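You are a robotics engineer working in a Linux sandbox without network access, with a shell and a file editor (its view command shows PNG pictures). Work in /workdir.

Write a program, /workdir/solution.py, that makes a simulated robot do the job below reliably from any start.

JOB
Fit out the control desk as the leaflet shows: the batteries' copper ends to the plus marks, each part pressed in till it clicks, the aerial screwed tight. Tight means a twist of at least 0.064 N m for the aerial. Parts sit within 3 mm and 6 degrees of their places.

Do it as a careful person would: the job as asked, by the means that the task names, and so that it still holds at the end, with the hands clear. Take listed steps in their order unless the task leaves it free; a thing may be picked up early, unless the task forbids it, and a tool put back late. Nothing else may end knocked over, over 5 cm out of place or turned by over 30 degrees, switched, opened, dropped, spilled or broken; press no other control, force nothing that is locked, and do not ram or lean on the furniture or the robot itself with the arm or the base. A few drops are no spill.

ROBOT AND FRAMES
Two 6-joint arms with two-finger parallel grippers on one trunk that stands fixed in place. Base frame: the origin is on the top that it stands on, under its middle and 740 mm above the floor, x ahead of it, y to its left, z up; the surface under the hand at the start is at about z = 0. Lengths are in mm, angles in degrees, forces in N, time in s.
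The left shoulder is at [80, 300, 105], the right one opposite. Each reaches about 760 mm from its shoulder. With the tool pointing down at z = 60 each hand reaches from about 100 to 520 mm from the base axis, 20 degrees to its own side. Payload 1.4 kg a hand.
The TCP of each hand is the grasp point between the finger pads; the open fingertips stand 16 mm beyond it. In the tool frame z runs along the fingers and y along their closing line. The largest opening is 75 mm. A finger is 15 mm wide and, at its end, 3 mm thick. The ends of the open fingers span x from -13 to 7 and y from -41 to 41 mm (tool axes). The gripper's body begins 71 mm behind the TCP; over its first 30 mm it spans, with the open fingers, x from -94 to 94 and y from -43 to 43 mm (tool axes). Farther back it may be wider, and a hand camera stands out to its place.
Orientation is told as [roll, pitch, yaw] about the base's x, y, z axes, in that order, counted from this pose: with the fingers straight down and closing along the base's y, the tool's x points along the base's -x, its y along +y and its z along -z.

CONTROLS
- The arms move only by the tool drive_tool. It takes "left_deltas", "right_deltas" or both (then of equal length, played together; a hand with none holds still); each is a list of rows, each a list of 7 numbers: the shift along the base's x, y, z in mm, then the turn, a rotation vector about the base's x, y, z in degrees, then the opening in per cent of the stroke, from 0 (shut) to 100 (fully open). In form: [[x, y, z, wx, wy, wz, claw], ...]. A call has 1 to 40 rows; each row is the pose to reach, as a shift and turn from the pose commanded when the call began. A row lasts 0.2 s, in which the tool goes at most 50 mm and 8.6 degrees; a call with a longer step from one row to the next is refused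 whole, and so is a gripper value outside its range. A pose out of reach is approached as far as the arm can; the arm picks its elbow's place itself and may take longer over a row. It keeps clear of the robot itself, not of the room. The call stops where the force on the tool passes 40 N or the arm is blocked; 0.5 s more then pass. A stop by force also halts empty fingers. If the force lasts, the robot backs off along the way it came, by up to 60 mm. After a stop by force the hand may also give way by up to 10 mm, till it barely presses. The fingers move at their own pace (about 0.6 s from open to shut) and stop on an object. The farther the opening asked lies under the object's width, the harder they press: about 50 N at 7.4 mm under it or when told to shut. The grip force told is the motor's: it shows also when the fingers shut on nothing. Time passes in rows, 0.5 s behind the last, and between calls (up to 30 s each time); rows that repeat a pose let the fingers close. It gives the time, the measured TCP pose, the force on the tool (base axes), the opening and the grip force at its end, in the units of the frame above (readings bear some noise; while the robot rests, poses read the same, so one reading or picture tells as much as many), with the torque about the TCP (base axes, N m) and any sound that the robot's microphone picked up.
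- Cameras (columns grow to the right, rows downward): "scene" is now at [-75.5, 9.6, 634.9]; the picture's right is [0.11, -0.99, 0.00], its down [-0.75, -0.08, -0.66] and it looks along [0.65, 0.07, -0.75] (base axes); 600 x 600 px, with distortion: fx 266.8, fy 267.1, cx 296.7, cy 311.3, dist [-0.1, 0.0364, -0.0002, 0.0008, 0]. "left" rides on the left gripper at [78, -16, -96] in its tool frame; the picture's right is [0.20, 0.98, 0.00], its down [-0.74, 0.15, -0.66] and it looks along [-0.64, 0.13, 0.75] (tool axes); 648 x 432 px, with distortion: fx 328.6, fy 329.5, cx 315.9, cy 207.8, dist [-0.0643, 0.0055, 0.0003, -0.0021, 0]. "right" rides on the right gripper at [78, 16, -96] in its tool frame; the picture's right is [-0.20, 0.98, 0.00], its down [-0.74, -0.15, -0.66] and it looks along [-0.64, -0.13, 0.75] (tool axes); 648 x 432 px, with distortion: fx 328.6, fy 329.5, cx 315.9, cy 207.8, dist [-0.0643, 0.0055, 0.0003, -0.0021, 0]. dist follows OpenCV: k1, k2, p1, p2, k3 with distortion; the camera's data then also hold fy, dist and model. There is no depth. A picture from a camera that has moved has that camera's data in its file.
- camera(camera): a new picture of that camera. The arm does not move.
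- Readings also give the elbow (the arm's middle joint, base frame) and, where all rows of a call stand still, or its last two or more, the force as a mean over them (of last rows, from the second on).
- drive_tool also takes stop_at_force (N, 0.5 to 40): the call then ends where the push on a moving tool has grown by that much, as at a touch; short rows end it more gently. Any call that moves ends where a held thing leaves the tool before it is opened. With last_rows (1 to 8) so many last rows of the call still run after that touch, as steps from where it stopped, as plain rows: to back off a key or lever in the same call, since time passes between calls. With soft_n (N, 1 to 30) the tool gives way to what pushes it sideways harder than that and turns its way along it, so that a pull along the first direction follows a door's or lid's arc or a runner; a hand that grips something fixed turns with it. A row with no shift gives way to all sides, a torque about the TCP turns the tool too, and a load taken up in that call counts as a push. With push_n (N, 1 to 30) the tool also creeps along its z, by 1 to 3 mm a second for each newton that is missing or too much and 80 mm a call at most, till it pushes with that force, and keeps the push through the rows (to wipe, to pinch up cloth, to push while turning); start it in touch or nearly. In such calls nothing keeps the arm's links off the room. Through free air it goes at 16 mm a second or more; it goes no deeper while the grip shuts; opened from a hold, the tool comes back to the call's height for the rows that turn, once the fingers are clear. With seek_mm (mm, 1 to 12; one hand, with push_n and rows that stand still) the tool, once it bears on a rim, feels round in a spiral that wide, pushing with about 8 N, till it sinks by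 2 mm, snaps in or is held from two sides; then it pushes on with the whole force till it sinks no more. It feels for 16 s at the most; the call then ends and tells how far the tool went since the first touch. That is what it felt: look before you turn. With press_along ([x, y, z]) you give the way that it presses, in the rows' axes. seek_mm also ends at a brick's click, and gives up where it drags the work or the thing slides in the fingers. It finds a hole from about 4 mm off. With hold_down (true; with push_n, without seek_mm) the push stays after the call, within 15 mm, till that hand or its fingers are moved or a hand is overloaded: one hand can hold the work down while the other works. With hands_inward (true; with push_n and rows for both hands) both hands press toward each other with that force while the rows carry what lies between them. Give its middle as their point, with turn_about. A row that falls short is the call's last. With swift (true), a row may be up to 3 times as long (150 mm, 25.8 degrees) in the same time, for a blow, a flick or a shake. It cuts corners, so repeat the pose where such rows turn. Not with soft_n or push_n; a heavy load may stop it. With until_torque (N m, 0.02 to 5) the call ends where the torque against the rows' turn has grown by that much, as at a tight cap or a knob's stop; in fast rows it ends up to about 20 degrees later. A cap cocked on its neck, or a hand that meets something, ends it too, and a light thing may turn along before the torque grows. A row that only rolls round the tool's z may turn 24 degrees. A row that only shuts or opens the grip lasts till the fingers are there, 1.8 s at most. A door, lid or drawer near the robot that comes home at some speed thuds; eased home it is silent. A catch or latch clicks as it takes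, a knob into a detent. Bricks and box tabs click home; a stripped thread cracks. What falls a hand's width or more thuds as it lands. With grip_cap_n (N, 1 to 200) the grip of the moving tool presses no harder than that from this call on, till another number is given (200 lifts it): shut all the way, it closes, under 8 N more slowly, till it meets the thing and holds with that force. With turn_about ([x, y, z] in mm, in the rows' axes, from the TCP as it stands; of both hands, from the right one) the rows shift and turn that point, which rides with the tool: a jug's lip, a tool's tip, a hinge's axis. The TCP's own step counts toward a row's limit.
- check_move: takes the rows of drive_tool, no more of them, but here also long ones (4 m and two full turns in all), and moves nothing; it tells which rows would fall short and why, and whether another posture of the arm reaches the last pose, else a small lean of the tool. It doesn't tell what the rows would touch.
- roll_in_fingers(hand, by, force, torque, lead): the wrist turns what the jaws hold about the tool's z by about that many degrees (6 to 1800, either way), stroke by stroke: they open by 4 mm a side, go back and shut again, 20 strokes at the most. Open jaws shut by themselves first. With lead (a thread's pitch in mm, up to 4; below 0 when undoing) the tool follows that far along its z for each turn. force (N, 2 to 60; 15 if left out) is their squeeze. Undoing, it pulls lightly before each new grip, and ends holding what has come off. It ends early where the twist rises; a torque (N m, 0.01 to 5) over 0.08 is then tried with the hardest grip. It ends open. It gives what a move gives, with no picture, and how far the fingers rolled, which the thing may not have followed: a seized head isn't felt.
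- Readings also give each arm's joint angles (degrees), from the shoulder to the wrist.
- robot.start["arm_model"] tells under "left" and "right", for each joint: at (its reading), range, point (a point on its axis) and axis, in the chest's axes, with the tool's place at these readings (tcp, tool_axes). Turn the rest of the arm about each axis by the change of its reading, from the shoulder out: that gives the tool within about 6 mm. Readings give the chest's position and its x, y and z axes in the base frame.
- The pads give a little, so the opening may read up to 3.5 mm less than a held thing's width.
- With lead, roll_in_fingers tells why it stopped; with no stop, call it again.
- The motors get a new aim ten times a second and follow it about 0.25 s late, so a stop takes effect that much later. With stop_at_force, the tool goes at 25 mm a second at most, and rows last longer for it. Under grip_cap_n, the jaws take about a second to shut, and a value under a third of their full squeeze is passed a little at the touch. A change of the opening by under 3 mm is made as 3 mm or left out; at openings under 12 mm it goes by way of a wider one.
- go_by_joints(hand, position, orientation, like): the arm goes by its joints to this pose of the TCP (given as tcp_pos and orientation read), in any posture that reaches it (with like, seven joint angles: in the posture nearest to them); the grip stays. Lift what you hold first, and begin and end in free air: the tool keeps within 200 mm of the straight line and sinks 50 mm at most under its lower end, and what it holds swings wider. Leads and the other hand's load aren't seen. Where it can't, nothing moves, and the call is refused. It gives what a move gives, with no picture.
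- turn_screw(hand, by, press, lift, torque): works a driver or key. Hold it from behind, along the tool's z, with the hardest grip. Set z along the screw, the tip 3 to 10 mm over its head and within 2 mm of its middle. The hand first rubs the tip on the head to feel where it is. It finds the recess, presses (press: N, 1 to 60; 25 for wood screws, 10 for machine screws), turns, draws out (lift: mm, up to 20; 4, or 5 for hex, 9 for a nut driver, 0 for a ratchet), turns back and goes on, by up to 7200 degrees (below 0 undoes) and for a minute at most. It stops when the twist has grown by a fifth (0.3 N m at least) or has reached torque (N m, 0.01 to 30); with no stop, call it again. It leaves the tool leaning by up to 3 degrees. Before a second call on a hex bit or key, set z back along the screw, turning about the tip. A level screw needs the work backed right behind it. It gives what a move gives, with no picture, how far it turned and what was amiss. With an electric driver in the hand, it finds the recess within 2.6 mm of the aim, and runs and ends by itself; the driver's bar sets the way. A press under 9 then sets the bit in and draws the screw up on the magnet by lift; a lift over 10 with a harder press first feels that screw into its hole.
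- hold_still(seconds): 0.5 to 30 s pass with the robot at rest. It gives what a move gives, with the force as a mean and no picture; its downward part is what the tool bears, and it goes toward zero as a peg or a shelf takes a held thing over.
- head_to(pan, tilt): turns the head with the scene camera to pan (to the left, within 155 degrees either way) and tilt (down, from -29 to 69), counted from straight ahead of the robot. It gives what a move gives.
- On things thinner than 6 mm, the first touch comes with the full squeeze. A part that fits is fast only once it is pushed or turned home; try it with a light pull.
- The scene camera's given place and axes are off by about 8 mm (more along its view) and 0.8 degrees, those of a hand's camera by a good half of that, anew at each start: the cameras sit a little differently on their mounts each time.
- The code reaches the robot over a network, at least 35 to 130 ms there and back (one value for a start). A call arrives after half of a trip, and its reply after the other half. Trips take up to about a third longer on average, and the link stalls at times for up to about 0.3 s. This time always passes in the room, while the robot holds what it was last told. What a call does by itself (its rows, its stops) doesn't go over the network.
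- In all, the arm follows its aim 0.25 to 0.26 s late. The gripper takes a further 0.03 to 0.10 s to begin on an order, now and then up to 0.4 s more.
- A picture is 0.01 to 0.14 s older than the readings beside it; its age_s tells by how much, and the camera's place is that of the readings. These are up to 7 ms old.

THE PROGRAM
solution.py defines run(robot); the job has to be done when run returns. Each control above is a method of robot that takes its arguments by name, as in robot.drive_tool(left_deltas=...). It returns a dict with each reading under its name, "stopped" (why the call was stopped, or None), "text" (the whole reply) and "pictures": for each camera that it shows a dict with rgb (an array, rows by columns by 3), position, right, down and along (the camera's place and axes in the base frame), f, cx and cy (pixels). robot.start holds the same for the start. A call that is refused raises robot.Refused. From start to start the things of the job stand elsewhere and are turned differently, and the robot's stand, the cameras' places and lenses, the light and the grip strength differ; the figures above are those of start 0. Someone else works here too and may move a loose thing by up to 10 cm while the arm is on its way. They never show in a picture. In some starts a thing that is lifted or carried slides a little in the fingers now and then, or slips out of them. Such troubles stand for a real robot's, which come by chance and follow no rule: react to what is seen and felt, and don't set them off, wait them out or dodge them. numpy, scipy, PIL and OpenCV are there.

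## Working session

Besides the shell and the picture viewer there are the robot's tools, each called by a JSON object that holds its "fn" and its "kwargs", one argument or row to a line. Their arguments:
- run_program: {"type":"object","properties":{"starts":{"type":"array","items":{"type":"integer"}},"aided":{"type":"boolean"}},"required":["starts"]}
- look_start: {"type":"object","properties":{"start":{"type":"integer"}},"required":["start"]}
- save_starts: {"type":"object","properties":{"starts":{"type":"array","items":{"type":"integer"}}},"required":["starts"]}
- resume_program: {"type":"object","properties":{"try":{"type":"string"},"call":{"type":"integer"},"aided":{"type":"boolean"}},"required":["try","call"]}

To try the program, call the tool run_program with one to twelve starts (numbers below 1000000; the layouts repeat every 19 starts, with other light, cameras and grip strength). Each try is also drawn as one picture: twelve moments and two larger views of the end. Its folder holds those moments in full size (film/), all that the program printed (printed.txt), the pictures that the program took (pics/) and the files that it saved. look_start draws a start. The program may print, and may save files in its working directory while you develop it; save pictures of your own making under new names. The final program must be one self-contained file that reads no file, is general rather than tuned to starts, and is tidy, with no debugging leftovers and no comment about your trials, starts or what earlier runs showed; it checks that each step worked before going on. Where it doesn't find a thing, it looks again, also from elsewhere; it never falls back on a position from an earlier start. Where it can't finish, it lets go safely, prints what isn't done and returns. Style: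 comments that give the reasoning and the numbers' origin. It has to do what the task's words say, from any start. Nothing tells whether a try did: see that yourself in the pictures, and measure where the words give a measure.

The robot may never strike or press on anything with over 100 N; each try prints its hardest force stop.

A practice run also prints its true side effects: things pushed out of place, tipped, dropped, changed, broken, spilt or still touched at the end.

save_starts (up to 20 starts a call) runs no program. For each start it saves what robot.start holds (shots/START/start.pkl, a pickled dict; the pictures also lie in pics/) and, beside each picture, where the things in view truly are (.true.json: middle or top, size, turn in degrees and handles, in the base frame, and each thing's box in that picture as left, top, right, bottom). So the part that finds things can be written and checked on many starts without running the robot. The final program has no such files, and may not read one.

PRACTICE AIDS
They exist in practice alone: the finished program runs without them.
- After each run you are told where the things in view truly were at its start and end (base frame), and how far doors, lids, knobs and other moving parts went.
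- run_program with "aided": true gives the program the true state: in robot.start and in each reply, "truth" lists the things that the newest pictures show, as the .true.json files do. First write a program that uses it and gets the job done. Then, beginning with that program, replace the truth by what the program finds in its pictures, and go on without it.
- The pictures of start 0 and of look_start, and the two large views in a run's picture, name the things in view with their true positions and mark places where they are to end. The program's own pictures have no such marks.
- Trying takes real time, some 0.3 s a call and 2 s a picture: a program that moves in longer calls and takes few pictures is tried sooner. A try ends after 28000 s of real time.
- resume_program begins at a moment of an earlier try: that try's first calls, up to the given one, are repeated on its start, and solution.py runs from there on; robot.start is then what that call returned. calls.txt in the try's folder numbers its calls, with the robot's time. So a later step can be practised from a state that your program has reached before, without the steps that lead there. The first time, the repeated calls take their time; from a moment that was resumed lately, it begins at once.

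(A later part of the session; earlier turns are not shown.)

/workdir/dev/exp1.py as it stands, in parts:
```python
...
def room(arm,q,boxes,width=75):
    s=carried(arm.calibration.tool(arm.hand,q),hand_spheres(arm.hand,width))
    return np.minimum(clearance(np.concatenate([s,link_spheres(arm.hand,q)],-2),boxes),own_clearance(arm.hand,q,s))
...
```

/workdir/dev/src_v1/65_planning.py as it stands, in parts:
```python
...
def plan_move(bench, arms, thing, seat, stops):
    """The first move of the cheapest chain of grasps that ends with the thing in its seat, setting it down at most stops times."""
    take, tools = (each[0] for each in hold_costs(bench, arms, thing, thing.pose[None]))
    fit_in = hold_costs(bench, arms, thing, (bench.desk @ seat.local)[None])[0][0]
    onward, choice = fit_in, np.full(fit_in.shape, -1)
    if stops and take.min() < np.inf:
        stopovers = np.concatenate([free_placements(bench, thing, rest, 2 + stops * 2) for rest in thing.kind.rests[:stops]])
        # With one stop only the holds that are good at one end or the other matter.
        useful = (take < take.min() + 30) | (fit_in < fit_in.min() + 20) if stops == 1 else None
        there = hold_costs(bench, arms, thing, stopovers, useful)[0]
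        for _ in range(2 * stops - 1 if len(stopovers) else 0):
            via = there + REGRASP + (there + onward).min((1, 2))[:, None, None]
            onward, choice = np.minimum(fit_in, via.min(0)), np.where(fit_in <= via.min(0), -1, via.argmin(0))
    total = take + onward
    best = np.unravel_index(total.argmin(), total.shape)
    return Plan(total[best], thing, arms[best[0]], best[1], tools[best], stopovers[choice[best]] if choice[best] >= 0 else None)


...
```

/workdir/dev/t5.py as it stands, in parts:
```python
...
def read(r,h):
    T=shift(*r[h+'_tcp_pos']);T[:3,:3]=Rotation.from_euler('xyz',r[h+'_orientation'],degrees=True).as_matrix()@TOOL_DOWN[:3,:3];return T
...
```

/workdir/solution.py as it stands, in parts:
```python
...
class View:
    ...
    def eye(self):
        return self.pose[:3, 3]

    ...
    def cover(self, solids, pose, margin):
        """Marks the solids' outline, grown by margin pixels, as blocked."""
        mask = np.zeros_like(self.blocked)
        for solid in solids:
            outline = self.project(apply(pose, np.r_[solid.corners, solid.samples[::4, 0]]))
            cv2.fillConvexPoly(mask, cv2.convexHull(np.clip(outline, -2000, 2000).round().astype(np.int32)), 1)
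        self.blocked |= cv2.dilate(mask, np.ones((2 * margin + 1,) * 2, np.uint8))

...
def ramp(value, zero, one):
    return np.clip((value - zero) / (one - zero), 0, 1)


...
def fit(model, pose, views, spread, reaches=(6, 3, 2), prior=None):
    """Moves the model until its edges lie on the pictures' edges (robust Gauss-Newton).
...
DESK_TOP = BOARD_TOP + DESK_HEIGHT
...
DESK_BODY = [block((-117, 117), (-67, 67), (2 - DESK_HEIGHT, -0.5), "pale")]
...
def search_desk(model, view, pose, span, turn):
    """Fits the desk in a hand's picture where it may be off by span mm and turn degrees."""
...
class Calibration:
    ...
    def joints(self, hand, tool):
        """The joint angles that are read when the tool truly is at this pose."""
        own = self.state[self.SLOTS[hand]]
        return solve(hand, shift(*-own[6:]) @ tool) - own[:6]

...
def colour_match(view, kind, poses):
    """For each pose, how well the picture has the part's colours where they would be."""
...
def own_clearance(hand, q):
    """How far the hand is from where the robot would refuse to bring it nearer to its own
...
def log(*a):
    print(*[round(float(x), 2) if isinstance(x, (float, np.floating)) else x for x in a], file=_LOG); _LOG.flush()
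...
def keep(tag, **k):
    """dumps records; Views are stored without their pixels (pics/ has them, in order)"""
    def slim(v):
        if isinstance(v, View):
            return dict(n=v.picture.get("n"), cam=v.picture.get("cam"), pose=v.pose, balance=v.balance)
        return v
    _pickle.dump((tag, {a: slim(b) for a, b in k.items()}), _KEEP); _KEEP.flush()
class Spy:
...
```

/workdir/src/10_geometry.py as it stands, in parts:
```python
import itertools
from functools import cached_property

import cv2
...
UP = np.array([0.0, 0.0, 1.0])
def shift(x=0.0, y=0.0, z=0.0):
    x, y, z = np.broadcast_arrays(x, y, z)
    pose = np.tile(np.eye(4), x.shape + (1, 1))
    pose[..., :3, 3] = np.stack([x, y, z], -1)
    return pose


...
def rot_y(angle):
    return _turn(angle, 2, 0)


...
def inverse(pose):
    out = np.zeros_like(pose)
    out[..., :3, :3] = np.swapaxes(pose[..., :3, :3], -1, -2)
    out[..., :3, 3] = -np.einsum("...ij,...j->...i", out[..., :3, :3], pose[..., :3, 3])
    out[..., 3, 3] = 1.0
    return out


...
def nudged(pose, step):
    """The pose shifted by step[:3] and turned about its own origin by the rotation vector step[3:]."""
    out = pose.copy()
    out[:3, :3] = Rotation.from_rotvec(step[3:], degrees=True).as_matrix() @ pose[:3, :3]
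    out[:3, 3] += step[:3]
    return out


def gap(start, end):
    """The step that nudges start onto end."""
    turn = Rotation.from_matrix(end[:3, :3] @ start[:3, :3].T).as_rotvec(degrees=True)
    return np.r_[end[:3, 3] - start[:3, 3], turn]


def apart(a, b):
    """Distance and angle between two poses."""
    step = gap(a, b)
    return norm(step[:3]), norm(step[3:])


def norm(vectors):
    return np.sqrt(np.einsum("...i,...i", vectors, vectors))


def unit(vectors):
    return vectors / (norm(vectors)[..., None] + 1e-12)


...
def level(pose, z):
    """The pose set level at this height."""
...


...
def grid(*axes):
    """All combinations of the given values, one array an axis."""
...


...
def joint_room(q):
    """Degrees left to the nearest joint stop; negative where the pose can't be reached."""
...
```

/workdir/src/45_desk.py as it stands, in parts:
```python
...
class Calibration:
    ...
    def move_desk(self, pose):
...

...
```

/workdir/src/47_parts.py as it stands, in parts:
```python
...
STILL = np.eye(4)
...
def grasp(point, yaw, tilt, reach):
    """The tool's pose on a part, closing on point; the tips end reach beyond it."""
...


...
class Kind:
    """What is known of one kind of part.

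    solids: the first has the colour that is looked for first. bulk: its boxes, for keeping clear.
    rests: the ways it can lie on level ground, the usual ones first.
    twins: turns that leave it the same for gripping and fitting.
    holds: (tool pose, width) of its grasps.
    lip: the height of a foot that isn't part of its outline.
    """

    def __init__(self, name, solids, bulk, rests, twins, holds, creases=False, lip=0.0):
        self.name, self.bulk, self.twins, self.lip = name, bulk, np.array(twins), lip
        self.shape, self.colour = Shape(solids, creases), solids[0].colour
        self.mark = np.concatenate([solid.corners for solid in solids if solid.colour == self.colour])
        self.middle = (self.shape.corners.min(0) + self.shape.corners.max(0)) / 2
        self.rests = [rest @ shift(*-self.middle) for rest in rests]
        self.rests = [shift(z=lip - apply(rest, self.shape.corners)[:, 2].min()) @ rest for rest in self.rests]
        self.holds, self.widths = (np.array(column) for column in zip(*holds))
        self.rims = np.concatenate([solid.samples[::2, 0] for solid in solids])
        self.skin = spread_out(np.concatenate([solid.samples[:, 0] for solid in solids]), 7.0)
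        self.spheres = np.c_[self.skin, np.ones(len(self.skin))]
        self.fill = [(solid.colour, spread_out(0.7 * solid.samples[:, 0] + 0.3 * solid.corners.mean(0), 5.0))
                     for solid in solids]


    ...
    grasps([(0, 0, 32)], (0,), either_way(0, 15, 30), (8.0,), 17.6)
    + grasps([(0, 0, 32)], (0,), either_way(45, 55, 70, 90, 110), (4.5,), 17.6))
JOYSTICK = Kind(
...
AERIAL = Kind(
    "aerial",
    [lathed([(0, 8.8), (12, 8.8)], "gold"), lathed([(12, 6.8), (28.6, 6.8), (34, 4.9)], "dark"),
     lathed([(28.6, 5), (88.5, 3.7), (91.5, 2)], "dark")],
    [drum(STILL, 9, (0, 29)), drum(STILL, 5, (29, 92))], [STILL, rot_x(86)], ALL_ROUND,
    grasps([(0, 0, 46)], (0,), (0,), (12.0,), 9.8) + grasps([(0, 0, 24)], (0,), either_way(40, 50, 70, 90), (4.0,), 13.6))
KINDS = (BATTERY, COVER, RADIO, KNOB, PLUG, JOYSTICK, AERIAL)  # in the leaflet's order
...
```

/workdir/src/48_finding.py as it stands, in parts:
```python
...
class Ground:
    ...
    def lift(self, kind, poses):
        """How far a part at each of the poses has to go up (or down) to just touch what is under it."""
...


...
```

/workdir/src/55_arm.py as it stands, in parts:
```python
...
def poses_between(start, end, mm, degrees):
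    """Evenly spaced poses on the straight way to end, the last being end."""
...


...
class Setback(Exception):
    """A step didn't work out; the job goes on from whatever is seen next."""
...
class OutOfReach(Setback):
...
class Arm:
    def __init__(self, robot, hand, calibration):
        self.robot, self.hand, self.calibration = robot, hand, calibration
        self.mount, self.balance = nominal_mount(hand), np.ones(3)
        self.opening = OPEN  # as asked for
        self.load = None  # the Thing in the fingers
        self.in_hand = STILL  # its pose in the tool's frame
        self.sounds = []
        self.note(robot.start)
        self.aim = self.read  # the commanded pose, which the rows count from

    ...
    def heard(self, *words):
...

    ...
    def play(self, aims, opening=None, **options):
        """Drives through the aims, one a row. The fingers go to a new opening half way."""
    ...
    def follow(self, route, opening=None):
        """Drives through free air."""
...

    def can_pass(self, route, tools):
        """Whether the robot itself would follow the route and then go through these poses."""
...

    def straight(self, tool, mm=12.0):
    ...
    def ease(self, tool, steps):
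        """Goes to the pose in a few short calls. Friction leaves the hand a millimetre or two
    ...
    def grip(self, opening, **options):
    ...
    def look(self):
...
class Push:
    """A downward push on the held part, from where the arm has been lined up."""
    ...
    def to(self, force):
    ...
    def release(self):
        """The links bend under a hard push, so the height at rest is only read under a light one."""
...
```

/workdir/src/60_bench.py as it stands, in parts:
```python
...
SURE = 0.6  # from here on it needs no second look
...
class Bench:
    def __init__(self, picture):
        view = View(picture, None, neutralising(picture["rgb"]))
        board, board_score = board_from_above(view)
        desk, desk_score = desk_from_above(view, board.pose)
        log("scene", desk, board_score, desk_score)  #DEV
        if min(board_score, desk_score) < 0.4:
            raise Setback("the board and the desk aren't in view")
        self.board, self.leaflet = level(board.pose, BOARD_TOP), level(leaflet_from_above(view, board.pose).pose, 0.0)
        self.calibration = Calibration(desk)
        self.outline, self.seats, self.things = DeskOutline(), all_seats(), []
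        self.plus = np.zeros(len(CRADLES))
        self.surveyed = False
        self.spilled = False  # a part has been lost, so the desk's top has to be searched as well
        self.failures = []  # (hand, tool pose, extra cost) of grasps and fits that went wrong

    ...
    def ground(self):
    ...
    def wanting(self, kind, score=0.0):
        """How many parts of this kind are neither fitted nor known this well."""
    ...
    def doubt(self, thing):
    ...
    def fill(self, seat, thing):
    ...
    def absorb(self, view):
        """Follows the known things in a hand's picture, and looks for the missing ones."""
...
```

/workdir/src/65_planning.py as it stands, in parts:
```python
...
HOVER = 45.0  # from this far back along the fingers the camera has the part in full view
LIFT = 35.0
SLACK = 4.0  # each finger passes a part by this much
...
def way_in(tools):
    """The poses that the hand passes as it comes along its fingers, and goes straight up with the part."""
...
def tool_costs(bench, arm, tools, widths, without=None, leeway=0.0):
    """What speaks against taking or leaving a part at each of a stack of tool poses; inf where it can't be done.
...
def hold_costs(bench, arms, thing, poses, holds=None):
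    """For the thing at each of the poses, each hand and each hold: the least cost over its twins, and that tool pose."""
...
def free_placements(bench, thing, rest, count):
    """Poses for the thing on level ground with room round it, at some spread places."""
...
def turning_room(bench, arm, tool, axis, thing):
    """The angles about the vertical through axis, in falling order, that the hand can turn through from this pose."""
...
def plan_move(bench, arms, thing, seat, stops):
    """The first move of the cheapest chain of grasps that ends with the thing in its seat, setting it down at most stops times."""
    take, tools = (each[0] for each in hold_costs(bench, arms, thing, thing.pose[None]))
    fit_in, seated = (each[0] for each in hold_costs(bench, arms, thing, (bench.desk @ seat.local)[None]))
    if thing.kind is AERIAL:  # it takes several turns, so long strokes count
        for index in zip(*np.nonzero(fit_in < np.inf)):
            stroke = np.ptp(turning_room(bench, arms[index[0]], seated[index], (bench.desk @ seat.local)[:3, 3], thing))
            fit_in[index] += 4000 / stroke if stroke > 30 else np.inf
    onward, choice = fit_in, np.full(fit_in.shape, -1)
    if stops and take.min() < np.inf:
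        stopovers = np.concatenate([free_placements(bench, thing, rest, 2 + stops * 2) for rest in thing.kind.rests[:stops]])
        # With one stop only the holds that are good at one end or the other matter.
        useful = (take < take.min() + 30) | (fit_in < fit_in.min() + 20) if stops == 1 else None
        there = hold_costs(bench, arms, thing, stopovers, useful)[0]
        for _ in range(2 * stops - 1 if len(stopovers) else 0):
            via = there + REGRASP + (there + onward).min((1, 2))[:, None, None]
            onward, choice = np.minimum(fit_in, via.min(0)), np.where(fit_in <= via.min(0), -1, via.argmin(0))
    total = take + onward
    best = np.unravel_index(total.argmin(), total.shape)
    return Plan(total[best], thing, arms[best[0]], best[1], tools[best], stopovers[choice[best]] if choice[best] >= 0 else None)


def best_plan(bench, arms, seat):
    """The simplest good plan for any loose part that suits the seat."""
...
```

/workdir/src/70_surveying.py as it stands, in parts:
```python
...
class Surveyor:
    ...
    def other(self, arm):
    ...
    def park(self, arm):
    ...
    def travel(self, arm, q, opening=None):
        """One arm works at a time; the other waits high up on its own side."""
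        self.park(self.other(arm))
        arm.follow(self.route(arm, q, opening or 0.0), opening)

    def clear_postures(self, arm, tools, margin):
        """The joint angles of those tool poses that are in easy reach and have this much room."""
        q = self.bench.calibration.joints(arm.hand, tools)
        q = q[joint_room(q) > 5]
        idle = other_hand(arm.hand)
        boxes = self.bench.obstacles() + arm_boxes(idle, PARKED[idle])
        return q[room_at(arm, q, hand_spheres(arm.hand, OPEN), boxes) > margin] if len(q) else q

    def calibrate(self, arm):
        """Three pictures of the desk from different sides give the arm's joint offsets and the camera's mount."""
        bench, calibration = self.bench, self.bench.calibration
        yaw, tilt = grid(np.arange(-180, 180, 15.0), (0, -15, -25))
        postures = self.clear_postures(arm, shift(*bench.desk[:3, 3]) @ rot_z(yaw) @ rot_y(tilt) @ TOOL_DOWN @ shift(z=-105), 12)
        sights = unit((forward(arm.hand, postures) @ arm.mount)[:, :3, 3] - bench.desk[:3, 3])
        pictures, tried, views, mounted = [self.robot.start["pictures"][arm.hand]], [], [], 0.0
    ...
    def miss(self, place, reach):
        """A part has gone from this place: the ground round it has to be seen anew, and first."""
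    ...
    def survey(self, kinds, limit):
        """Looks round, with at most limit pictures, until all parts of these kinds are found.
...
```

```bash
cd /workdir && cat > src/75_handling.py <<'E'


# ---------------------------------------------------------------------------
# Taking a part and setting it down
# ---------------------------------------------------------------------------

LEEWAY = 2.7  # mm and degrees by which a plan's margins may shrink while it is carried out
SLIDES = [shift(x, 0, z + 8) @ rot_y(swing) @ shift(z=-8) for x, z, swing in (  # the pads pinch 8 mm beyond the TCP
    (5, 0, 0), (-5, 0, 0), (0, 5, 0), (0, -5, 0), (0, 10, 0), (0, 0, 6), (0, 0, -6), (0, 0, 14), (0, 0, -14), (0, 0, 28), (0, 0, -28))]


class Handler(Surveyor):
    @contextmanager
    def trying(self, arm, tool):
        """What goes wrong at this tool pose counts against it in later plans."""
        try:
            yield
        except Setback as setback:
            self.bench.failures.append((arm.hand, tool, np.inf if isinstance(setback, OutOfReach) else 25.0))
            raise

    def reach(self, arm, tools, opening=None):
        """Goes through free air to the first of these poses, if the others can be reached from there."""
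        q = self.bench.calibration.joints(arm.hand, tools)
        if joint_room(q).min() < 0:
            raise OutOfReach("a pose is out of reach")
        self.park(self.other(arm))
        route = self.route(arm, q[0], opening or 0.0)
        # Near its own base only the robot itself knows how far it will go.
        if own_clearance(arm.hand, q).min() < 20 and not arm.can_pass(route, tools[1:]):
            raise OutOfReach("the arm can't get that close to itself")
        self.carry(arm, route, opening)

    def hover(self, plan):
        """Looks at the thing from just short of the grasp, and gives the grasp as it then is."""
        bench, arm, thing, tool = self.bench, plan.arm, plan.thing, plan.tool
        kind, width = thing.kind, thing.kind.widths[plan.hold]
        for _ in range(3):
            self.reach(arm, way_in(tool)[[3, 0, 4]], width + 2 * SLACK)
            view = arm.look()
            bench.absorb(view)
            keep("hover", view=view, kind=kind.name, pose=thing.pose, width=arm.width, tool=arm.tool)  #DEV
            if thing not in bench.things or thing.view is not view:
                bench.doubt(thing)
                raise Setback(f"the {kind.name} isn't as it was last seen")
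            tools = thing.pose @ kind.twins @ kind.holds[plan.hold]
            changes = np.array([apart(tool, each) for each in tools])
            costs = tool_costs(bench, arm, tools, width, thing, LEEWAY) + 0.1 * changes[:, 1]
            log("   hover", kind.name, thing.place, "moved", changes[costs.argmin()], "cost", costs.min(), "score", thing.score, "rise", thing.rise)  #DEV
            if costs.min() > plan.cost + 40:
                raise Setback(f"there is no room to take the {kind.name} that way")
            tool = tools[costs.argmin()]
            if (changes[costs.argmin()] < (15, 20)).all():
                break
        return tool

    def close_in(self, arm, tool):
        """Goes from a hover along the fingers to the grasp."""
        arm.straight(tool @ shift(z=-HOVER))
        arm.straight(tool @ shift(z=-24))
        arm.ease(tool, 3)
        if apart(arm.tool, tool)[0] > 4.5:
            arm.straight(tool @ shift(z=-HOVER))
            raise Setback("the fingers met something on their way")

    def take(self, plan):
        arm, thing = plan.arm, plan.thing
        width = thing.kind.widths[plan.hold]
        with self.trying(arm, plan.tool):
            tool = self.hover(plan)
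            planned, tool = inverse(tool) @ thing.pose, shift(z=thing.rise) @ tool
            self.bench.doubt(thing)  # till it is seen in the fingers
            self.close_in(arm, tool)
            arm.grip(0)
            if abs(arm.width - width + 1.5) > 4:  # the pads give by up to 3.5 mm
                self.let_go(arm, max(arm.width, width))
                raise Setback(f"the fingers missed the {thing.kind.name}")
            # The pads centre the part and square it, so only a miss along them or about their closing line lasts.
            arm.load, arm.in_hand = thing, nudged(planned, gap(planned, inverse(arm.tool) @ tool @ planned) * [1, 0, 1, 0, 1, 0])
            arm.straight(shift(z=LIFT) @ arm.tool, 7.0)
            arm.match = np.inf
            self.check_load(arm, arm.look())

    def check_load(self, arm, view, blockers=()):
        """Finds how the part lies in the fingers. If it fits worse than before, it may have slid or swung."""
        self.feel_load(arm)
        tool, kind, view.blockers = arm.tool, arm.load.kind, list(blockers)
        turn = np.kron(np.eye(2), tool[:3, :3])

        def fitted(start, mm):
            trust = turn @ np.diag((mm * np.array([1, 0.7, 1, 1, 2, 1])) ** -2) @ turn.T
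            return fit(kind.shape, tool @ start, [view], trust, (3 * mm + 2, 2 * mm + 1, 3, 2))

        best = fitted(arm.in_hand, 1.5)
        if best.share < arm.match - 0.15:
            slid = max((fitted(slide @ arm.in_hand, 3.0) for slide in [STILL, *SLIDES]), key=lambda found: found.count)
            best = slid if slid.count > best.count * (1.03 if arm.match == np.inf else 1.15) else best
        log("   load", gap(arm.in_hand, inverse(tool) @ best.pose), "share", best.share, best.count, "w", arm.width)  #DEV
        keep("load", view=view, kind=kind.name, pose=best.pose, width=arm.width, tool=tool)  #DEV
        if best.share < 0.35:
            raise Setback(f"the {kind.name} isn't seen in the fingers")
        arm.in_hand, arm.match, arm.load.pose = inverse(tool) @ best.pose, best.share, best.pose

    def let_go(self, arm, width, back=HOVER):
        """Opens just enough, and leaves along the fingers."""
        tool = arm.tool
        if arm.load is not None:
            arm.load.pose, arm.load = tool @ arm.in_hand, None
        arm.play([arm.read])  # a command beyond what the hand touches would make it leap once it is free
        arm.grip(width + 2 * SLACK)
        arm.straight(tool @ shift(z=-back), 9.0)

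    def tool_for(self, arm, poses, leeway):
        """The best way to bring the part, as it lies in the fingers, to one of the poses: (cost, the part's pose)."""
        poses = (poses[:, None] @ arm.load.kind.twins).reshape(-1, 4, 4)
        costs = tool_costs(self.bench, arm, poses @ inverse(arm.in_hand), arm.width, arm.load, leeway)
        return (costs.min(), poses[costs.argmin()]) if len(poses) else (np.inf, None)

    def set_down(self, arm, pose=None):
        """Puts the held part on the ground: at this pose if that can be done, else wherever there is room."""
        thing = arm.load
        cost, pose = (np.inf, None) if pose is None else self.tool_for(arm, pose[None], LEEWAY)
        for rest in thing.kind.steady:
            if cost == np.inf:
                cost, pose = self.tool_for(arm, free_placements(self.bench, thing, rest, 6), LEEWAY / 2)
        if cost == np.inf:
            raise Setback(f"there is nowhere to set the {thing.kind.name} down")
        tool = pose @ inverse(arm.in_hand)
        with self.trying(arm, tool):
            self.reach(arm, shift(z=[LIFT, 0]) @ tool)
            with suppress(Setback):  # a part that can't be made out in the fingers has to be put down all the more
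                self.check_load(arm, arm.look())
            self.feel_load(arm)
            arm.straight(shift(z=8) @ pose @ inverse(arm.in_hand), 8.0)
            for _ in range(6):  # the height is known to some 5 mm: down until the hand no longer follows
                before = arm.read[2, 3]
                arm.play([shift(z=-4) @ arm.aim])
                if before - arm.read[2, 3] < 1.8:
                    break
            log("   down", gap(pose, arm.tool @ arm.in_hand))  #DEV
            self.let_go(arm, arm.width + 2)
        thing.pose, thing.range = shift(z=self.bench.ground().lift(thing.kind, thing.pose)) @ thing.pose, np.inf
        self.bench.absorb(arm.look())
E
cat > src/78_fitting.py <<'E'


# ---------------------------------------------------------------------------
# Bringing a part into its socket, pressing it home, screwing the aerial tight
# ---------------------------------------------------------------------------

CAPTURE = 1.3  # mm; the sockets' play and the parts' chamfers take up this much
TOUCH = 5.0  # N; enough to slide a part in, too little to tilt it in the fingers on a rim
PRESS_STEPS = (12, 20, 27, 34, 41, 48, 55, 62)  # N as commanded; friction and the links' give take about a third
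PRESS_LIMIT = 33.0  # N as read; push fits need up to 30, and a call stops at 40


class Misjudgement:
    """By how much the pictures may misplace the held part against its socket, as weights on a grid of errors.

    The error is largest along the line of sight. Each touch on the rim, whose height is known, narrows it down.
    """

    def __init__(self, sight):
        self.errors = np.stack(grid(*[np.arange(-6, 6.1, 0.4)] * 3), 1)
        along = self.errors @ sight
        self.weights = np.exp(-0.5 * ((along / 2) ** 2 + (norm(self.errors) ** 2 - along**2) / 0.8**2))

    def entered(self, seen, depth):
        """The chance that the part is in its socket, given where it is seen to have come to rest."""
        true = seen - self.errors
        aside, height = norm(true[:, :2]), true[:, 2]
        inside = 0.5 * np.exp(-0.5 * (aside / 0.6) ** 2) * ramp(height, depth - 1.5, depth - 3) / depth
        on_rim = 0.04 * np.exp(-0.5 * ((height - depth) / 0.6) ** 2) * ramp(aside, 0.5 * CAPTURE, 1.3 * CAPTURE)
        inside, on_rim = self.weights @ inside, self.weights * (on_rim + 1e-6)
        self.weights = on_rim / on_rim.sum()  # if the search goes on, it was the rim
        return inside / (inside + on_rim.sum())

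    def likeliest(self):
        """Where the part should seem to be for the best chance of going in."""
        likely = self.errors[np.argsort(-self.weights)[:400]], np.sort(self.weights)[::-1][:400]
        near = np.exp(-0.5 * (norm(likely[0][:, None, :2] - likely[0][:, :2]) / (0.7 * CAPTURE)) ** 2) * likely[1]
        best = near[near.sum(1).argmax()]
        return best @ likely[0] / best.sum()


class Fitter(Handler):
    def see_desk(self, arm, view):
        """The desk's pose as this picture has it."""
        bench = self.bench
        view.blockers, bare = [(kind.shape.solids, pose) for kind, pose in bench.fitted()], view.blocked.copy()
        if arm.load is not None:
            view.cover(arm.load.kind.shape.solids, arm.tool @ arm.in_hand, 4)
        seen = fit(bench.outline, bench.desk, [view], [4, 4, 3, 1, 1, 2], (9, 6, 3, 2))
        if seen.share < 0.7:
            seen = max(seen, search_desk(bench.outline, view, bench.desk, 18, 7.5), key=lambda found: found.count)
        view.blocked = bare
        log("   desk", gap(bench.desk, seen.pose), seen.share, seen.count)  #DEV
        if seen.share < 0.5 or seen.count < 30:
            bench.desk_in_doubt = True
            raise Setback("the desk isn't where it was")
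        mm, degrees = apart(bench.desk, level(seen.pose, DESK_TOP))
        if seen.share > 0.7 and (mm > 6 or degrees > 2):  # more than the calibration errs by
            bench.calibration.move_desk(seen.pose)
        return seen.pose

    def sight(self, arm, local):
        """Measures the held part and its socket in one picture, so that the arm's own errors drop out."""
        view = arm.look()
        desk = self.see_desk(arm, view)
        self.check_load(arm, view, [(DESK_BODY, desk)])
        keep("lineup", view=view, kind=arm.load.kind.name, pose=arm.load.pose, desk=desk, width=arm.width, tool=arm.tool)  #DEV
        return desk @ local

    def touches(self, arm, seat, local):
        """Sets the part on its socket again and again; yields the light push on it, and the chance that it is in."""
        self.reach(arm, shift(z=[max(LIFT, seat.depth + 24), 0]) @ self.bench.desk @ local @ inverse(arm.in_hand))
        target = self.sight(arm, local)
        error = Misjudgement(unit(target[:3, 3] - (arm.tool @ arm.mount)[:3, 3]))
        for _ in range(7):
            aim = shift(*(error.likeliest() + seat.depth * UP))
            log("   aim", error.likeliest())  #DEV
            arm.ease(shift(z=9) @ aim @ target @ inverse(arm.in_hand), 2)
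            target = self.sight(arm, local)
            arm.ease(shift(z=1) @ aim @ target @ inverse(arm.in_hand), 3)
            arm.play([shift(z=-2.5) @ arm.aim, shift(z=-5) @ arm.aim])
            push = Push(arm)
            push.to(TOUCH)
            target = self.sight(arm, local)
            chance = error.entered(gap(target, arm.load.pose)[:3], seat.depth)
            log("   touch", gap(target, arm.load.pose), "of", seat.depth, "chance", chance)  #DEV
            yield push, chance
            push.to(0.0)
            arm.straight(shift(z=seat.depth + 6 - gap(target, arm.load.pose)[2]) @ arm.tool, 4.0)

    def press(self, arm, push):
        """Pushes harder step by step until the part clicks."""
        try:
            for force in PRESS_STEPS:
                if arm.heard("snap", "click") or arm.force[2] > PRESS_LIMIT:
                    break
                push.to(force)
            push.release()
        except Stopped:
            push.force = 0.0  # the robot has taken its command back
        return arm.heard("snap", "click")

    def fit_in(self, arm, seat):
        bench, thing = self.bench, arm.load
        cost, pose = self.tool_for(arm, (bench.desk @ seat.local)[None], LEEWAY)
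        if cost == np.inf:
            raise Setback(f"the {seat.kind.name} can't be fitted as it is held")
        local, pressed = inverse(bench.desk) @ pose, 0
        arm.sounds.clear()
        with self.trying(arm, pose @ inverse(arm.in_hand)):
            for count, (push, chance) in enumerate(self.touches(arm, seat, local)):
                if seat.kind is AERIAL:
                    if chance > 0.6:
                        break
                elif chance > (0.2 if count < 2 else 0.001) or arm.heard("snap", "click"):
                    pressed += chance > 0.5
                    if self.press(arm, push):
                        break
                    if pressed == 2:
                        raise Setback(f"the {seat.kind.name} doesn't click")
            else:
                raise Setback(f"the {seat.kind.name} doesn't go in")
        if seat.kind is AERIAL:
            return push
        self.let_go(arm, arm.width + 1, 35)
        bench.fill(seat, thing)
        self.inspect(arm, seat, local)

    def inspect(self, arm, seat, local):
        view = arm.look()
        desk = self.see_desk(arm, view)
        view.blockers = [(DESK_BODY, desk)]
        found = fit(seat.kind.shape, desk @ local, [view], [0.7, 0.7, 4, 2, 2, 2], (8, 5, 3, 2))
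        log("   seated", gap(desk @ local, found.pose), found.share, colour_match(view, seat.kind, found.pose))  #DEV
        keep("seated", view=view, kind=seat.kind.name, pose=found.pose, desk=desk, width=arm.width, tool=arm.tool)  #DEV
        return gap(desk @ local, found.pose)
E
python3 - <<'E'
import re
def sub(f,a,b,n=1):
    s=open(f).read(); assert s.count(a)>=1,(f,a); open(f,'w').write(s.replace(a,b,n))
sub('src/10_geometry.py','import itertools\n','import itertools\nfrom contextlib import contextmanager, suppress\n')
sub('src/55_arm.py','''        self.in_hand = STILL  # its pose in the tool's frame
''','''        self.in_hand = STILL  # its pose in the tool's frame
        self.match = np.inf  # the share of its edges that was last found there
''')
sub('src/60_bench.py','''        self.surveyed = False
''','''        self.surveyed = self.desk_in_doubt = False
''')
sub('src/70_surveying.py','''        self.park(self.other(arm))
        arm.follow(self.route(arm, q, opening or 0.0), opening)
''','''        self.park(self.other(arm))
        self.carry(arm, self.route(arm, q, opening or 0.0), opening)

    def carry(self, arm, route, opening=None):
        start = arm.tool
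        arm.follow(route, opening)
        self.feel_load(arm, start)

    def feel_load(self, arm, since=None):
        """Fingers that have shut have lost their part, here or on the way from the pose since."""
        if arm.load is not None and arm.width < 2:
            thing, arm.load, self.bench.spilled = arm.load, None, True
            self.bench.things.remove(thing)
            for pose in poses_between(arm.tool if since is None else since, arm.tool, 60.0, 360.0):
                self.miss(pose[:3, 3], 110)
            raise Setback(f"the {thing.kind.name} has slipped out of the fingers")
''')
sub('src/47_parts.py','''    rests: the ways it can lie on level ground, the usual ones first.
''','''    rests: the ways it can lie on level ground, the usual ones first. steady: which of them to set it down in.
''')
sub('src/47_parts.py','holds, creases=False, lip=0.0):','holds, creases=False, lip=0.0, steady=(0, 1)):')
sub('src/47_parts.py','''        self.holds, self.widths =''','''        self.steady = [rest for order, rest in enumerate(self.rests) if order in steady]
        self.holds, self.widths =''')
sub('src/47_parts.py','(4.5,), 17.6))','(4.5,), 17.6), steady=(1,))  # upright only in its stand')
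sub('src/65_planning.py','thing.kind.rests[:stops]','thing.kind.steady[:stops]')
sub('src/65_planning.py','''    fit_in, seated = (each[0] for each in hold_costs(bench, arms, thing, (bench.desk @ seat.local)[None]))
    if thing.kind is AERIAL:  # it takes several turns, so long strokes count
        for index in zip(*np.nonzero(fit_in < np.inf)):
            stroke = np.ptp(turning_room(bench, arms[index[0]], seated[index], (bench.desk @ seat.local)[:3, 3], thing))
            fit_in[index] += 4000 / stroke if stroke > 30 else np.inf
''','''    fit_in = hold_costs(bench, arms, thing, (bench.desk @ seat.local)[None])[0][0]
''')
E
cat > dev/exp7.py <<'E'
def dump(b,tag):
    keep(tag,board=b.board,leaflet=b.leaflet,cal=b.calibration.state,plus=b.plus,things=[(t.kind.name,t.pose,t.score,t.range) for t in b.things],filled=[s.filled for s in b.seats])
def run(robot):
    robot=Spy(robot);t0=_time.process_time();S=Fitter(robot);b=S.bench
    for arm in S.arms: S.calibrate(arm)
    S.survey(KINDS,14);b.surveyed=True;dump(b,'survey');keep('arms',mounts=[a.mount for a in S.arms],bal=[a.balance for a in S.arms])
    for seat in b.seats[:-1]:
        for n in range(5):
            if seat.filled: break
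            try:
                for a in S.arms:
                    if a.load is not None: S.set_down(a)
                if b.wanting(seat.kind,SURE): S.survey([seat.kind],4)
                p=best_plan(b,S.arms,seat)
                if p is None: log('NO PLAN',seat.kind.name);break
                log('PLAN',seat.kind.name,p.thing.place,p.arm.hand,p.hold,p.cost,p.stopover is not None)
                S.take(p)
                S.fit_in(p.arm,seat) if p.stopover is None else S.set_down(p.arm,p.stopover)
            except Setback as e:
                log('SETBACK',e);print(e)
    print('t',robot.t,'cpu %.0f'%(_time.process_time()-t0),'pics',robot.pics,[int(s.filled) for s in b.seats])
E
python3 dev/build.py dev/exp7.py && python3 -c "
import ast;ast.parse(open('solution.py').read())" && python3 -m pyflakes solution.py 2>&1 | head; cat dev/mock.py | head -80
```

```text
python3.13: No module named pyflakes
import sys,pickle,runpy,os
sys.path.insert(0,'/workdir/dev')
import numpy as np
from lib import *
from layouts import layout
class M:
    class Refused(Exception): pass
    def __init__(s,n):
        s.start=pickle.load(open(f'/workdir/shots/{n}/start.pkl','rb'));s.start['truth']=layout(n);s.now=dict(s.start,text='');s.now.pop('pictures')
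    def drive_tool(s,**k):
        for h in SIDE:
            if h+'_deltas' in k:
                rows=np.array(k[h+'_deltas']);assert len(rows)<=40
                T=shift(*s.now[h+'_tcp_pos']);T[:3,:3]=Rotation.from_euler('xyz',s.now[h+'_orientation'],degrees=True).as_matrix()@TOOL_DOWN[:3,:3]
                P=T
                for r in rows:
                    N=nudged(T,r[:6]);a,b=apart(P,N);assert a<50 and b<8.6,(a,b);P=N
                    assert joint_room(solve(h,N))>-0.5,solve(h,N)
                s.now[h+'_tcp_pos']=list(P[:3,3]);s.now[h+'_orientation']=list(Rotation.from_matrix(P[:3,:3]@TOOL_DOWN[:3,:3]).as_euler('xyz',degrees=True));s.now[h+'_gripper_width']=rows[-1,6]*.75
                s.now['time']+=0.5+0.2*len(rows)
        return dict(s.now)
    def camera(s,camera): return dict(pictures={camera:dict(s.start['pictures'][camera])},text='',stopped=None)
    def __getattr__(s,n): return lambda **k: dict(s.now)
os.chdir('/tmp'); G=runpy.run_path('/workdir/solution.py');G['Calibration'].learn=lambda *a:0
G['run'](M(int(sys.argv[1])))
```

{"fn": "run_program", "kwargs": {
  "starts": [4,7,13,0],
  "aided": true
}}

```text
start 4: the program ran to its end; ended at 457 s after 337 calls; force stops 1, the hardest at 41 N; side effects: co key is still touched; picture: runs/013_start4/film.png
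truly, at the start (base frame, mm): control desk middle [318.0, -34.0, 35.0], turned -100.0 degrees; battery middle [104.0, 148.0, 7.0], turned -78.0 degrees; battery middle [272.0, 308.0, 7.0], turned 154.0 degrees; battery middle [277.0, 149.0, 16.0], turned -76.0 degrees; battery middle [347.0, 145.0, 16.0], turned -90.0 degrees; battery cover middle [394.0, -378.0, 19.0], turned 82.0 degrees; radio module middle [257.0, -271.0, 22.0], turned -73.0 degrees; trim knob middle [308.0, -311.0, 19.0], turned -164.0 degrees; arming plug middle [212.0, -310.0, 28.0], turned -90.0 degrees; joystick module middle [415.0, 135.0, 37.0], turned -82.0 degrees; joystick module middle [308.0, -229.0, 25.0], turned 104.0 degrees; aerial middle [350.0, 218.0, 55.0], turned -90.0 degrees; duster middle [281.0, 464.0, 18.0], its own corners [[375.0, 516.0, 5.0], [372.0, 429.0, 10.0], [190.0, 457.0, 1.0], [243.0, 550.0, 1.0]], 25% lying open; radio board middle [320.0, -60.0, 12.0], turned -90.0 degrees; teal t-shirt middle [293.0, -561.0, 32.0], its own corners (two of the hem, then the upper outer ends) [[214.0, -565.0, 1.0], [286.0, -557.0, 1.0], [342.0, -659.0, 1.0], [238.0, -484.0, 1.0]], the middle of its top edge [377.0, -583.0, 5.0], 21% lying open; control desk leaflet middle [597.0, -45.0, 133.0], turned -92.0 degrees
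truly, at the end (base frame, mm): control desk middle [318.0, -34.0, 35.0], turned -100.0 degrees; battery cover middle [300.0, -31.0, 52.0], turned -100.0 degrees; radio module middle [369.0, -11.0, 51.0], turned -100.0 degrees; trim knob middle [355.0, -75.0, 59.0], turned -178.0 degrees; arming plug middle [348.0, -123.0, 80.0], turned -55.0 degrees; joystick module middle [415.0, 135.0, 37.0], turned -82.0 degrees; joystick module middle [308.0, -229.0, 25.0], turned 104.0 degrees; aerial middle [350.0, 218.0, 55.0], turned -90.0 degrees; radio board middle [320.0, -60.0, 12.0], turned -90.0 degrees; control desk leaflet middle [597.0, -45.0, 133.0], turned -92.0 degrees; duster middle [281.0, 464.0, 18.0], its own corners [[375.0, 516.0, 5.0], [372.0, 429.0, 10.0], [190.0, 457.0, 1.0], [243.0, 550.0, 1.0]], 25% lying open; teal t-shirt middle [293.0, -561.0, 32.0], its own corners (two of the hem, then the upper outer ends) [[214.0, -565.0, 1.0], [286.0, -557.0, 1.0], [342.0, -659.0, 1.0], [238.0, -484.0, 1.0]], the middle of its top edge [377.0, -583.0, 5.0], 21% lying open
the arming plug isn't seen in the fingers
there is nowhere to set the arming plug down
there is nowhere to set the arming plug down
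there is nowhere to set the arming plug down
there is nowhere to set the arming plug down
there is nowhere to set the arming plug down
there is nowhere to set the arming plug down
there is nowhere to set the arming plug down
there is nowhere to set the arming plug down
there is nowhere to set the arming plug down
there is nowhere to set the arming plug down
there is nowhere to set the arming plug down
there is nowhere to set the arming plug down
there is nowhere to set the arming plug down
there is nowhere to set the arming plug down
t 456.8 cpu 64 pics 73 [1, 1, 1, 1, 1, 1, 1, 0, 0, 0, 0]

start 7: the program ran to its end; ended at 705 s after 527 calls; force stops 0; side effects: none; picture: runs/013_start7/film.png
truly, at the start (base frame, mm): control desk middle [320.0, 13.0, 35.0], turned 28.0 degrees; battery middle [199.0, 327.0, 16.0], turned 101.0 degrees; battery middle [255.0, 245.0, 16.0], turned 90.0 degrees; battery middle [315.0, 161.0, 16.0], turned -178.0 degrees; battery middle [404.0, 236.0, 16.0], turned -111.0 degrees; battery cover middle [430.0, -266.0, 20.0], turned 179.0 degrees; radio module middle [249.0, -221.0, 22.0], turned 80.0 degrees; trim knob middle [212.0, -130.0, 19.0], turned -90.0 degrees; arming plug middle [257.0, -129.0, 18.0], turned 79.0 degrees; joystick module middle [416.0, 174.0, 25.0], turned 129.0 degrees; joystick module middle [318.0, -140.0, 25.0], turned -29.0 degrees; aerial middle [350.0, 318.0, 55.0], turned -90.0 degrees; teal t-shirt middle [293.0, -461.0, 32.0], its own corners (two of the hem, then the upper outer ends) [[214.0, -465.0, 1.0], [286.0, -457.0, 1.0], [342.0, -559.0, 1.0], [238.0, -384.0, 1.0]], the middle of its top edge [377.0, -483.0, 5.0], 21% lying open; radio board middle [320.0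, 40.0, 12.0], turned -90.0 degrees; duster middle [281.0, 564.0, 18.0], its own corners [[375.0, 616.0, 5.0], [372.0, 529.0, 10.0], [190.0, 557.0, 1.0], [243.0, 650.0, 1.0]], 25% lying open; control desk leaflet middle [599.0, 15.0, 133.0], turned -90.0 degrees
truly, at the end (base frame, mm): control desk middle [320.0, 13.0, 35.0], turned 28.0 degrees; battery cover middle [328.0, -3.0, 52.0], turned -152.0 degrees; radio module middle [226.0, 157.0, 22.0], turned -90.0 degrees; trim knob middle [329.0, 68.0, 59.0], turned -14.0 degrees; arming plug middle [119.0, 82.0, 9.0], turned 59.0 degrees; joystick module middle [406.0, 40.0, 62.0], turned 118.0 degrees; joystick module middle [318.0, -140.0, 25.0], turned -29.0 degrees; radio board middle [320.0, 40.0, 12.0], turned -90.0 degrees; control desk leaflet middle [599.0, 15.0, 133.0], turned -90.0 degrees; teal t-shirt middle [293.0, -461.0, 32.0], its own corners (two of the hem, then the upper outer ends) [[214.0, -465.0, 1.0], [286.0, -457.0, 1.0], [342.0, -559.0, 1.0], [238.0, -384.0, 1.0]], the middle of its top edge [377.0, -483.0, 5.0], 21% lying open
the battery isn't as it was last seen
the desk isn't where it was
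the arm fell short of a pose
the arm fell short of a pose
the arming plug doesn't go in
no clear way for the left arm
no clear way for the left arm
no clear way for the left arm
no clear way for the left arm
no clear way for the left arm
no clear way for the left arm
no clear way for the left arm
t 704.4 cpu 93 pics 110 [1, 1, 1, 1, 1, 0, 1, 0, 0, 1, 0]

start 13: the program ran to its end; ended at 625 s after 474 calls; force stops 0; side effects: none; picture: runs/013_start13/film.png
truly, at the start (base frame, mm): control desk middle [294.0, -78.0, 35.0], turned -89.0 degrees; battery middle [67.0, 163.0, 7.0], turned -165.0 degrees; battery middle [256.0, 169.0, 16.0], turned 90.0 degrees; battery middle [406.0, 156.0, 16.0], turned -106.0 degrees; battery middle [354.0, 109.0, 16.0], turned -14.0 degrees; battery cover middle [395.0, -282.0, 20.0], turned -87.0 degrees; radio module middle [296.0, -292.0, 22.0], turned 59.0 degrees; trim knob middle [221.0, -271.0, 19.0], turned 25.0 degrees; arming plug middle [212.0, -310.0, 28.0], turned -90.0 degrees; joystick module middle [449.0, -34.0, 25.0], turned 158.0 degrees; joystick module middle [414.0, -184.0, 25.0], turned -11.0 degrees; aerial middle [350.0, 218.0, 55.0], turned -90.0 degrees; duster middle [281.0, 464.0, 18.0], its own corners [[375.0, 516.0, 5.0], [372.0, 429.0, 10.0], [190.0, 457.0, 1.0], [243.0, 550.0, 1.0]], 25% lying open; radio board middle [320.0, -60.0, 12.0], turned -90.0 degrees; teal t-shirt middle [293.0, -561.0, 32.0], its own corners (two of the hem, then the upper outer ends) [[214.0, -565.0, 1.0], [286.0, -557.0, 1.0], [342.0, -659.0, 1.0], [238.0, -484.0, 1.0]], the middle of its top edge [377.0, -583.0, 5.0], 21% lying open; control desk leaflet middle [604.0, -53.0,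 133.0], turned -89.0 degrees
truly, at the end (base frame, mm): control desk middle [294.0, -78.0, 35.0], turned -89.0 degrees; battery cover middle [276.0, -78.0, 52.0], turned 91.0 degrees; radio module middle [296.0, -292.0, 22.0], turned 59.0 degrees; trim knob middle [338.0, -111.0, 59.0], turned -45.0 degrees; arming plug middle [339.0, -166.0, 52.0], turned -137.0 degrees; joystick module middle [277.0, -168.0, 62.0], turned -179.0 degrees; joystick module middle [118.0, 92.0, 16.0], turned 150.0 degrees; aerial middle [350.0, 218.0, 55.0], turned -90.0 degrees; radio board middle [320.0, -60.0, 12.0], turned -90.0 degrees; control desk leaflet middle [604.0, -53.0, 133.0], turned -89.0 degrees; duster middle [281.0, 464.0, 18.0], its own corners [[375.0, 516.0, 5.0], [372.0, 429.0, 10.0], [190.0, 457.0, 1.0], [243.0, 550.0, 1.0]], 25% lying open; teal t-shirt middle [293.0, -561.0, 32.0], its own corners (two of the hem, then the upper outer ends) [[214.0, -565.0, 1.0], [286.0, -557.0, 1.0], [342.0, -659.0, 1.0], [238.0, -484.0, 1.0]], the middle of its top edge [377.0, -583.0, 5.0], 21% lying open
the arm fell short of a pose
the fingers missed the battery
the arm fell short of a pose
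the joystick module isn't as it was last seen
the joystick module isn't as it was last seen
t 625.1 cpu 85 pics 104 [1, 1, 1, 1, 1, 0, 1, 1, 0, 1, 0]

start 0: the program ran to its end; ended at 323 s after 279 calls; force stops 0; side effects: co cell1 is still touched; picture: runs/013_start0/film.png
truly, at the start (base frame, mm): control desk middle [324.0, 73.0, 35.0], turned -104.0 degrees; battery middle [202.0, 290.0, 16.0], turned -54.0 degrees; battery middle [256.0, 244.0, 16.0], turned 89.0 degrees; battery middle [302.0, 244.0, 16.0], turned -91.0 degrees; battery middle [453.0, 67.0, 16.0], turned -37.0 degrees; battery cover middle [401.0, -240.0, 20.0], turned 95.0 degrees; radio module middle [314.0, -232.0, 22.0], turned 74.0 degrees; trim knob middle [234.0, -121.0, 19.0], turned 106.0 degrees; arming plug middle [246.0, -191.0, 18.0], turned 28.0 degrees; joystick module middle [439.0, 241.0, 25.0], turned -14.0 degrees; joystick module middle [313.0, -109.0, 25.0], turned 133.0 degrees; aerial middle [352.0, 316.0, 55.0], turned -91.0 degrees; teal t-shirt middle [293.0, -461.0, 32.0], its own corners (two of the hem, then the upper outer ends) [[214.0, -465.0, 1.0], [286.0, -457.0, 1.0], [342.0, -559.0, 1.0], [238.0, -384.0, 1.0]], the middle of its top edge [377.0, -483.0, 5.0], 21% lying open; radio board middle [318.0, 38.0, 12.0], turned -91.0 degrees; duster middle [281.0, 564.0, 18.0], its own corners [[375.0, 616.0, 5.0], [372.0, 529.0, 10.0], [190.0, 557.0, 1.0], [243.0, 650.0, 1.0]], 25% lying open; control desk leaflet middle [602.0, 43.0, 133.0], turned -88.0 degrees
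truly, at the end (base frame, mm): control desk middle [324.0, 73.0, 35.0], turned -104.0 degrees; battery middle [298.0, 96.0, 45.0], turned -106.0 degrees; battery middle [330.0, 101.0, 32.0], turned -105.0 degrees; battery middle [316.0, 46.0, 33.0], turned -102.0 degrees; battery middle [452.0, 66.0, 16.0], turned -37.0 degrees; battery cover middle [401.0, -240.0, 20.0], turned 95.0 degrees; radio module middle [314.0, -232.0, 22.0], turned 74.0 degrees; trim knob middle [234.0, -121.0, 19.0], turned 106.0 degrees; arming plug middle [248.0, -189.0, 18.0], turned 37.0 degrees; joystick module middle [439.0, 241.0, 25.0], turned -14.0 degrees; joystick module middle [314.0, -109.0, 25.0], turned 133.0 degrees; radio board middle [319.0, 39.0, 12.0], turned -91.0 degrees; control desk leaflet middle [602.0, 43.0, 133.0], turned -88.0 degrees; teal t-shirt middle [293.0, -461.0, 32.0], its own corners (two of the hem, then the upper outer ends) [[214.0, -465.0, 1.0], [286.0, -457.0, 1.0], [342.0, -559.0, 1.0], [238.0, -384.0, 1.0]], the middle of its top edge [377.0, -483.0, 5.0], 21% lying open
the fingers missed the battery
the battery isn't seen in the fingers
the battery doesn't go in
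there is nowhere to set the battery down
there is nowhere to set the battery down
there is nowhere to set the battery down
there is nowhere to set the battery down
there is nowhere to set the battery down
there is nowhere to set the battery down
there is nowhere to set the battery down
there is nowhere to set the battery down
there is nowhere to set the battery down
there is nowhere to set the battery down
there is nowhere to set the battery down
there is nowhere to set the battery down
there is nowhere to set the battery down
there is nowhere to set the battery down
there is nowhere to set the battery down
there is nowhere to set the battery down
there is nowhere to set the battery down
there is nowhere to set the battery down
there is nowhere to set the battery down
there is nowhere to set the battery down
there is nowhere to set the battery down
there is nowhere to set the battery down
there is nowhere to set the battery down
there is nowhere to set the battery down
there is nowhere to set the battery down
there is nowhere to set the battery down
there is nowhere to set the battery down
there is nowhere to set the battery down
there is nowhere to set the battery down
there is nowhere to set the battery down
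there is nowhere to set the battery down
there is nowhere to set the battery down
there is nowhere to set the battery down
there is nowhere to set the battery down
there is nowhere to set the battery down
there is nowhere to set the battery down
there is nowhere to set the battery down
there is nowhere to set the battery down
there is nowhere to set the battery down
t 323.4 cpu 50 pics 59 [1, 1, 0, 0, 0, 0, 0, 0, 0, 0, 0]
```

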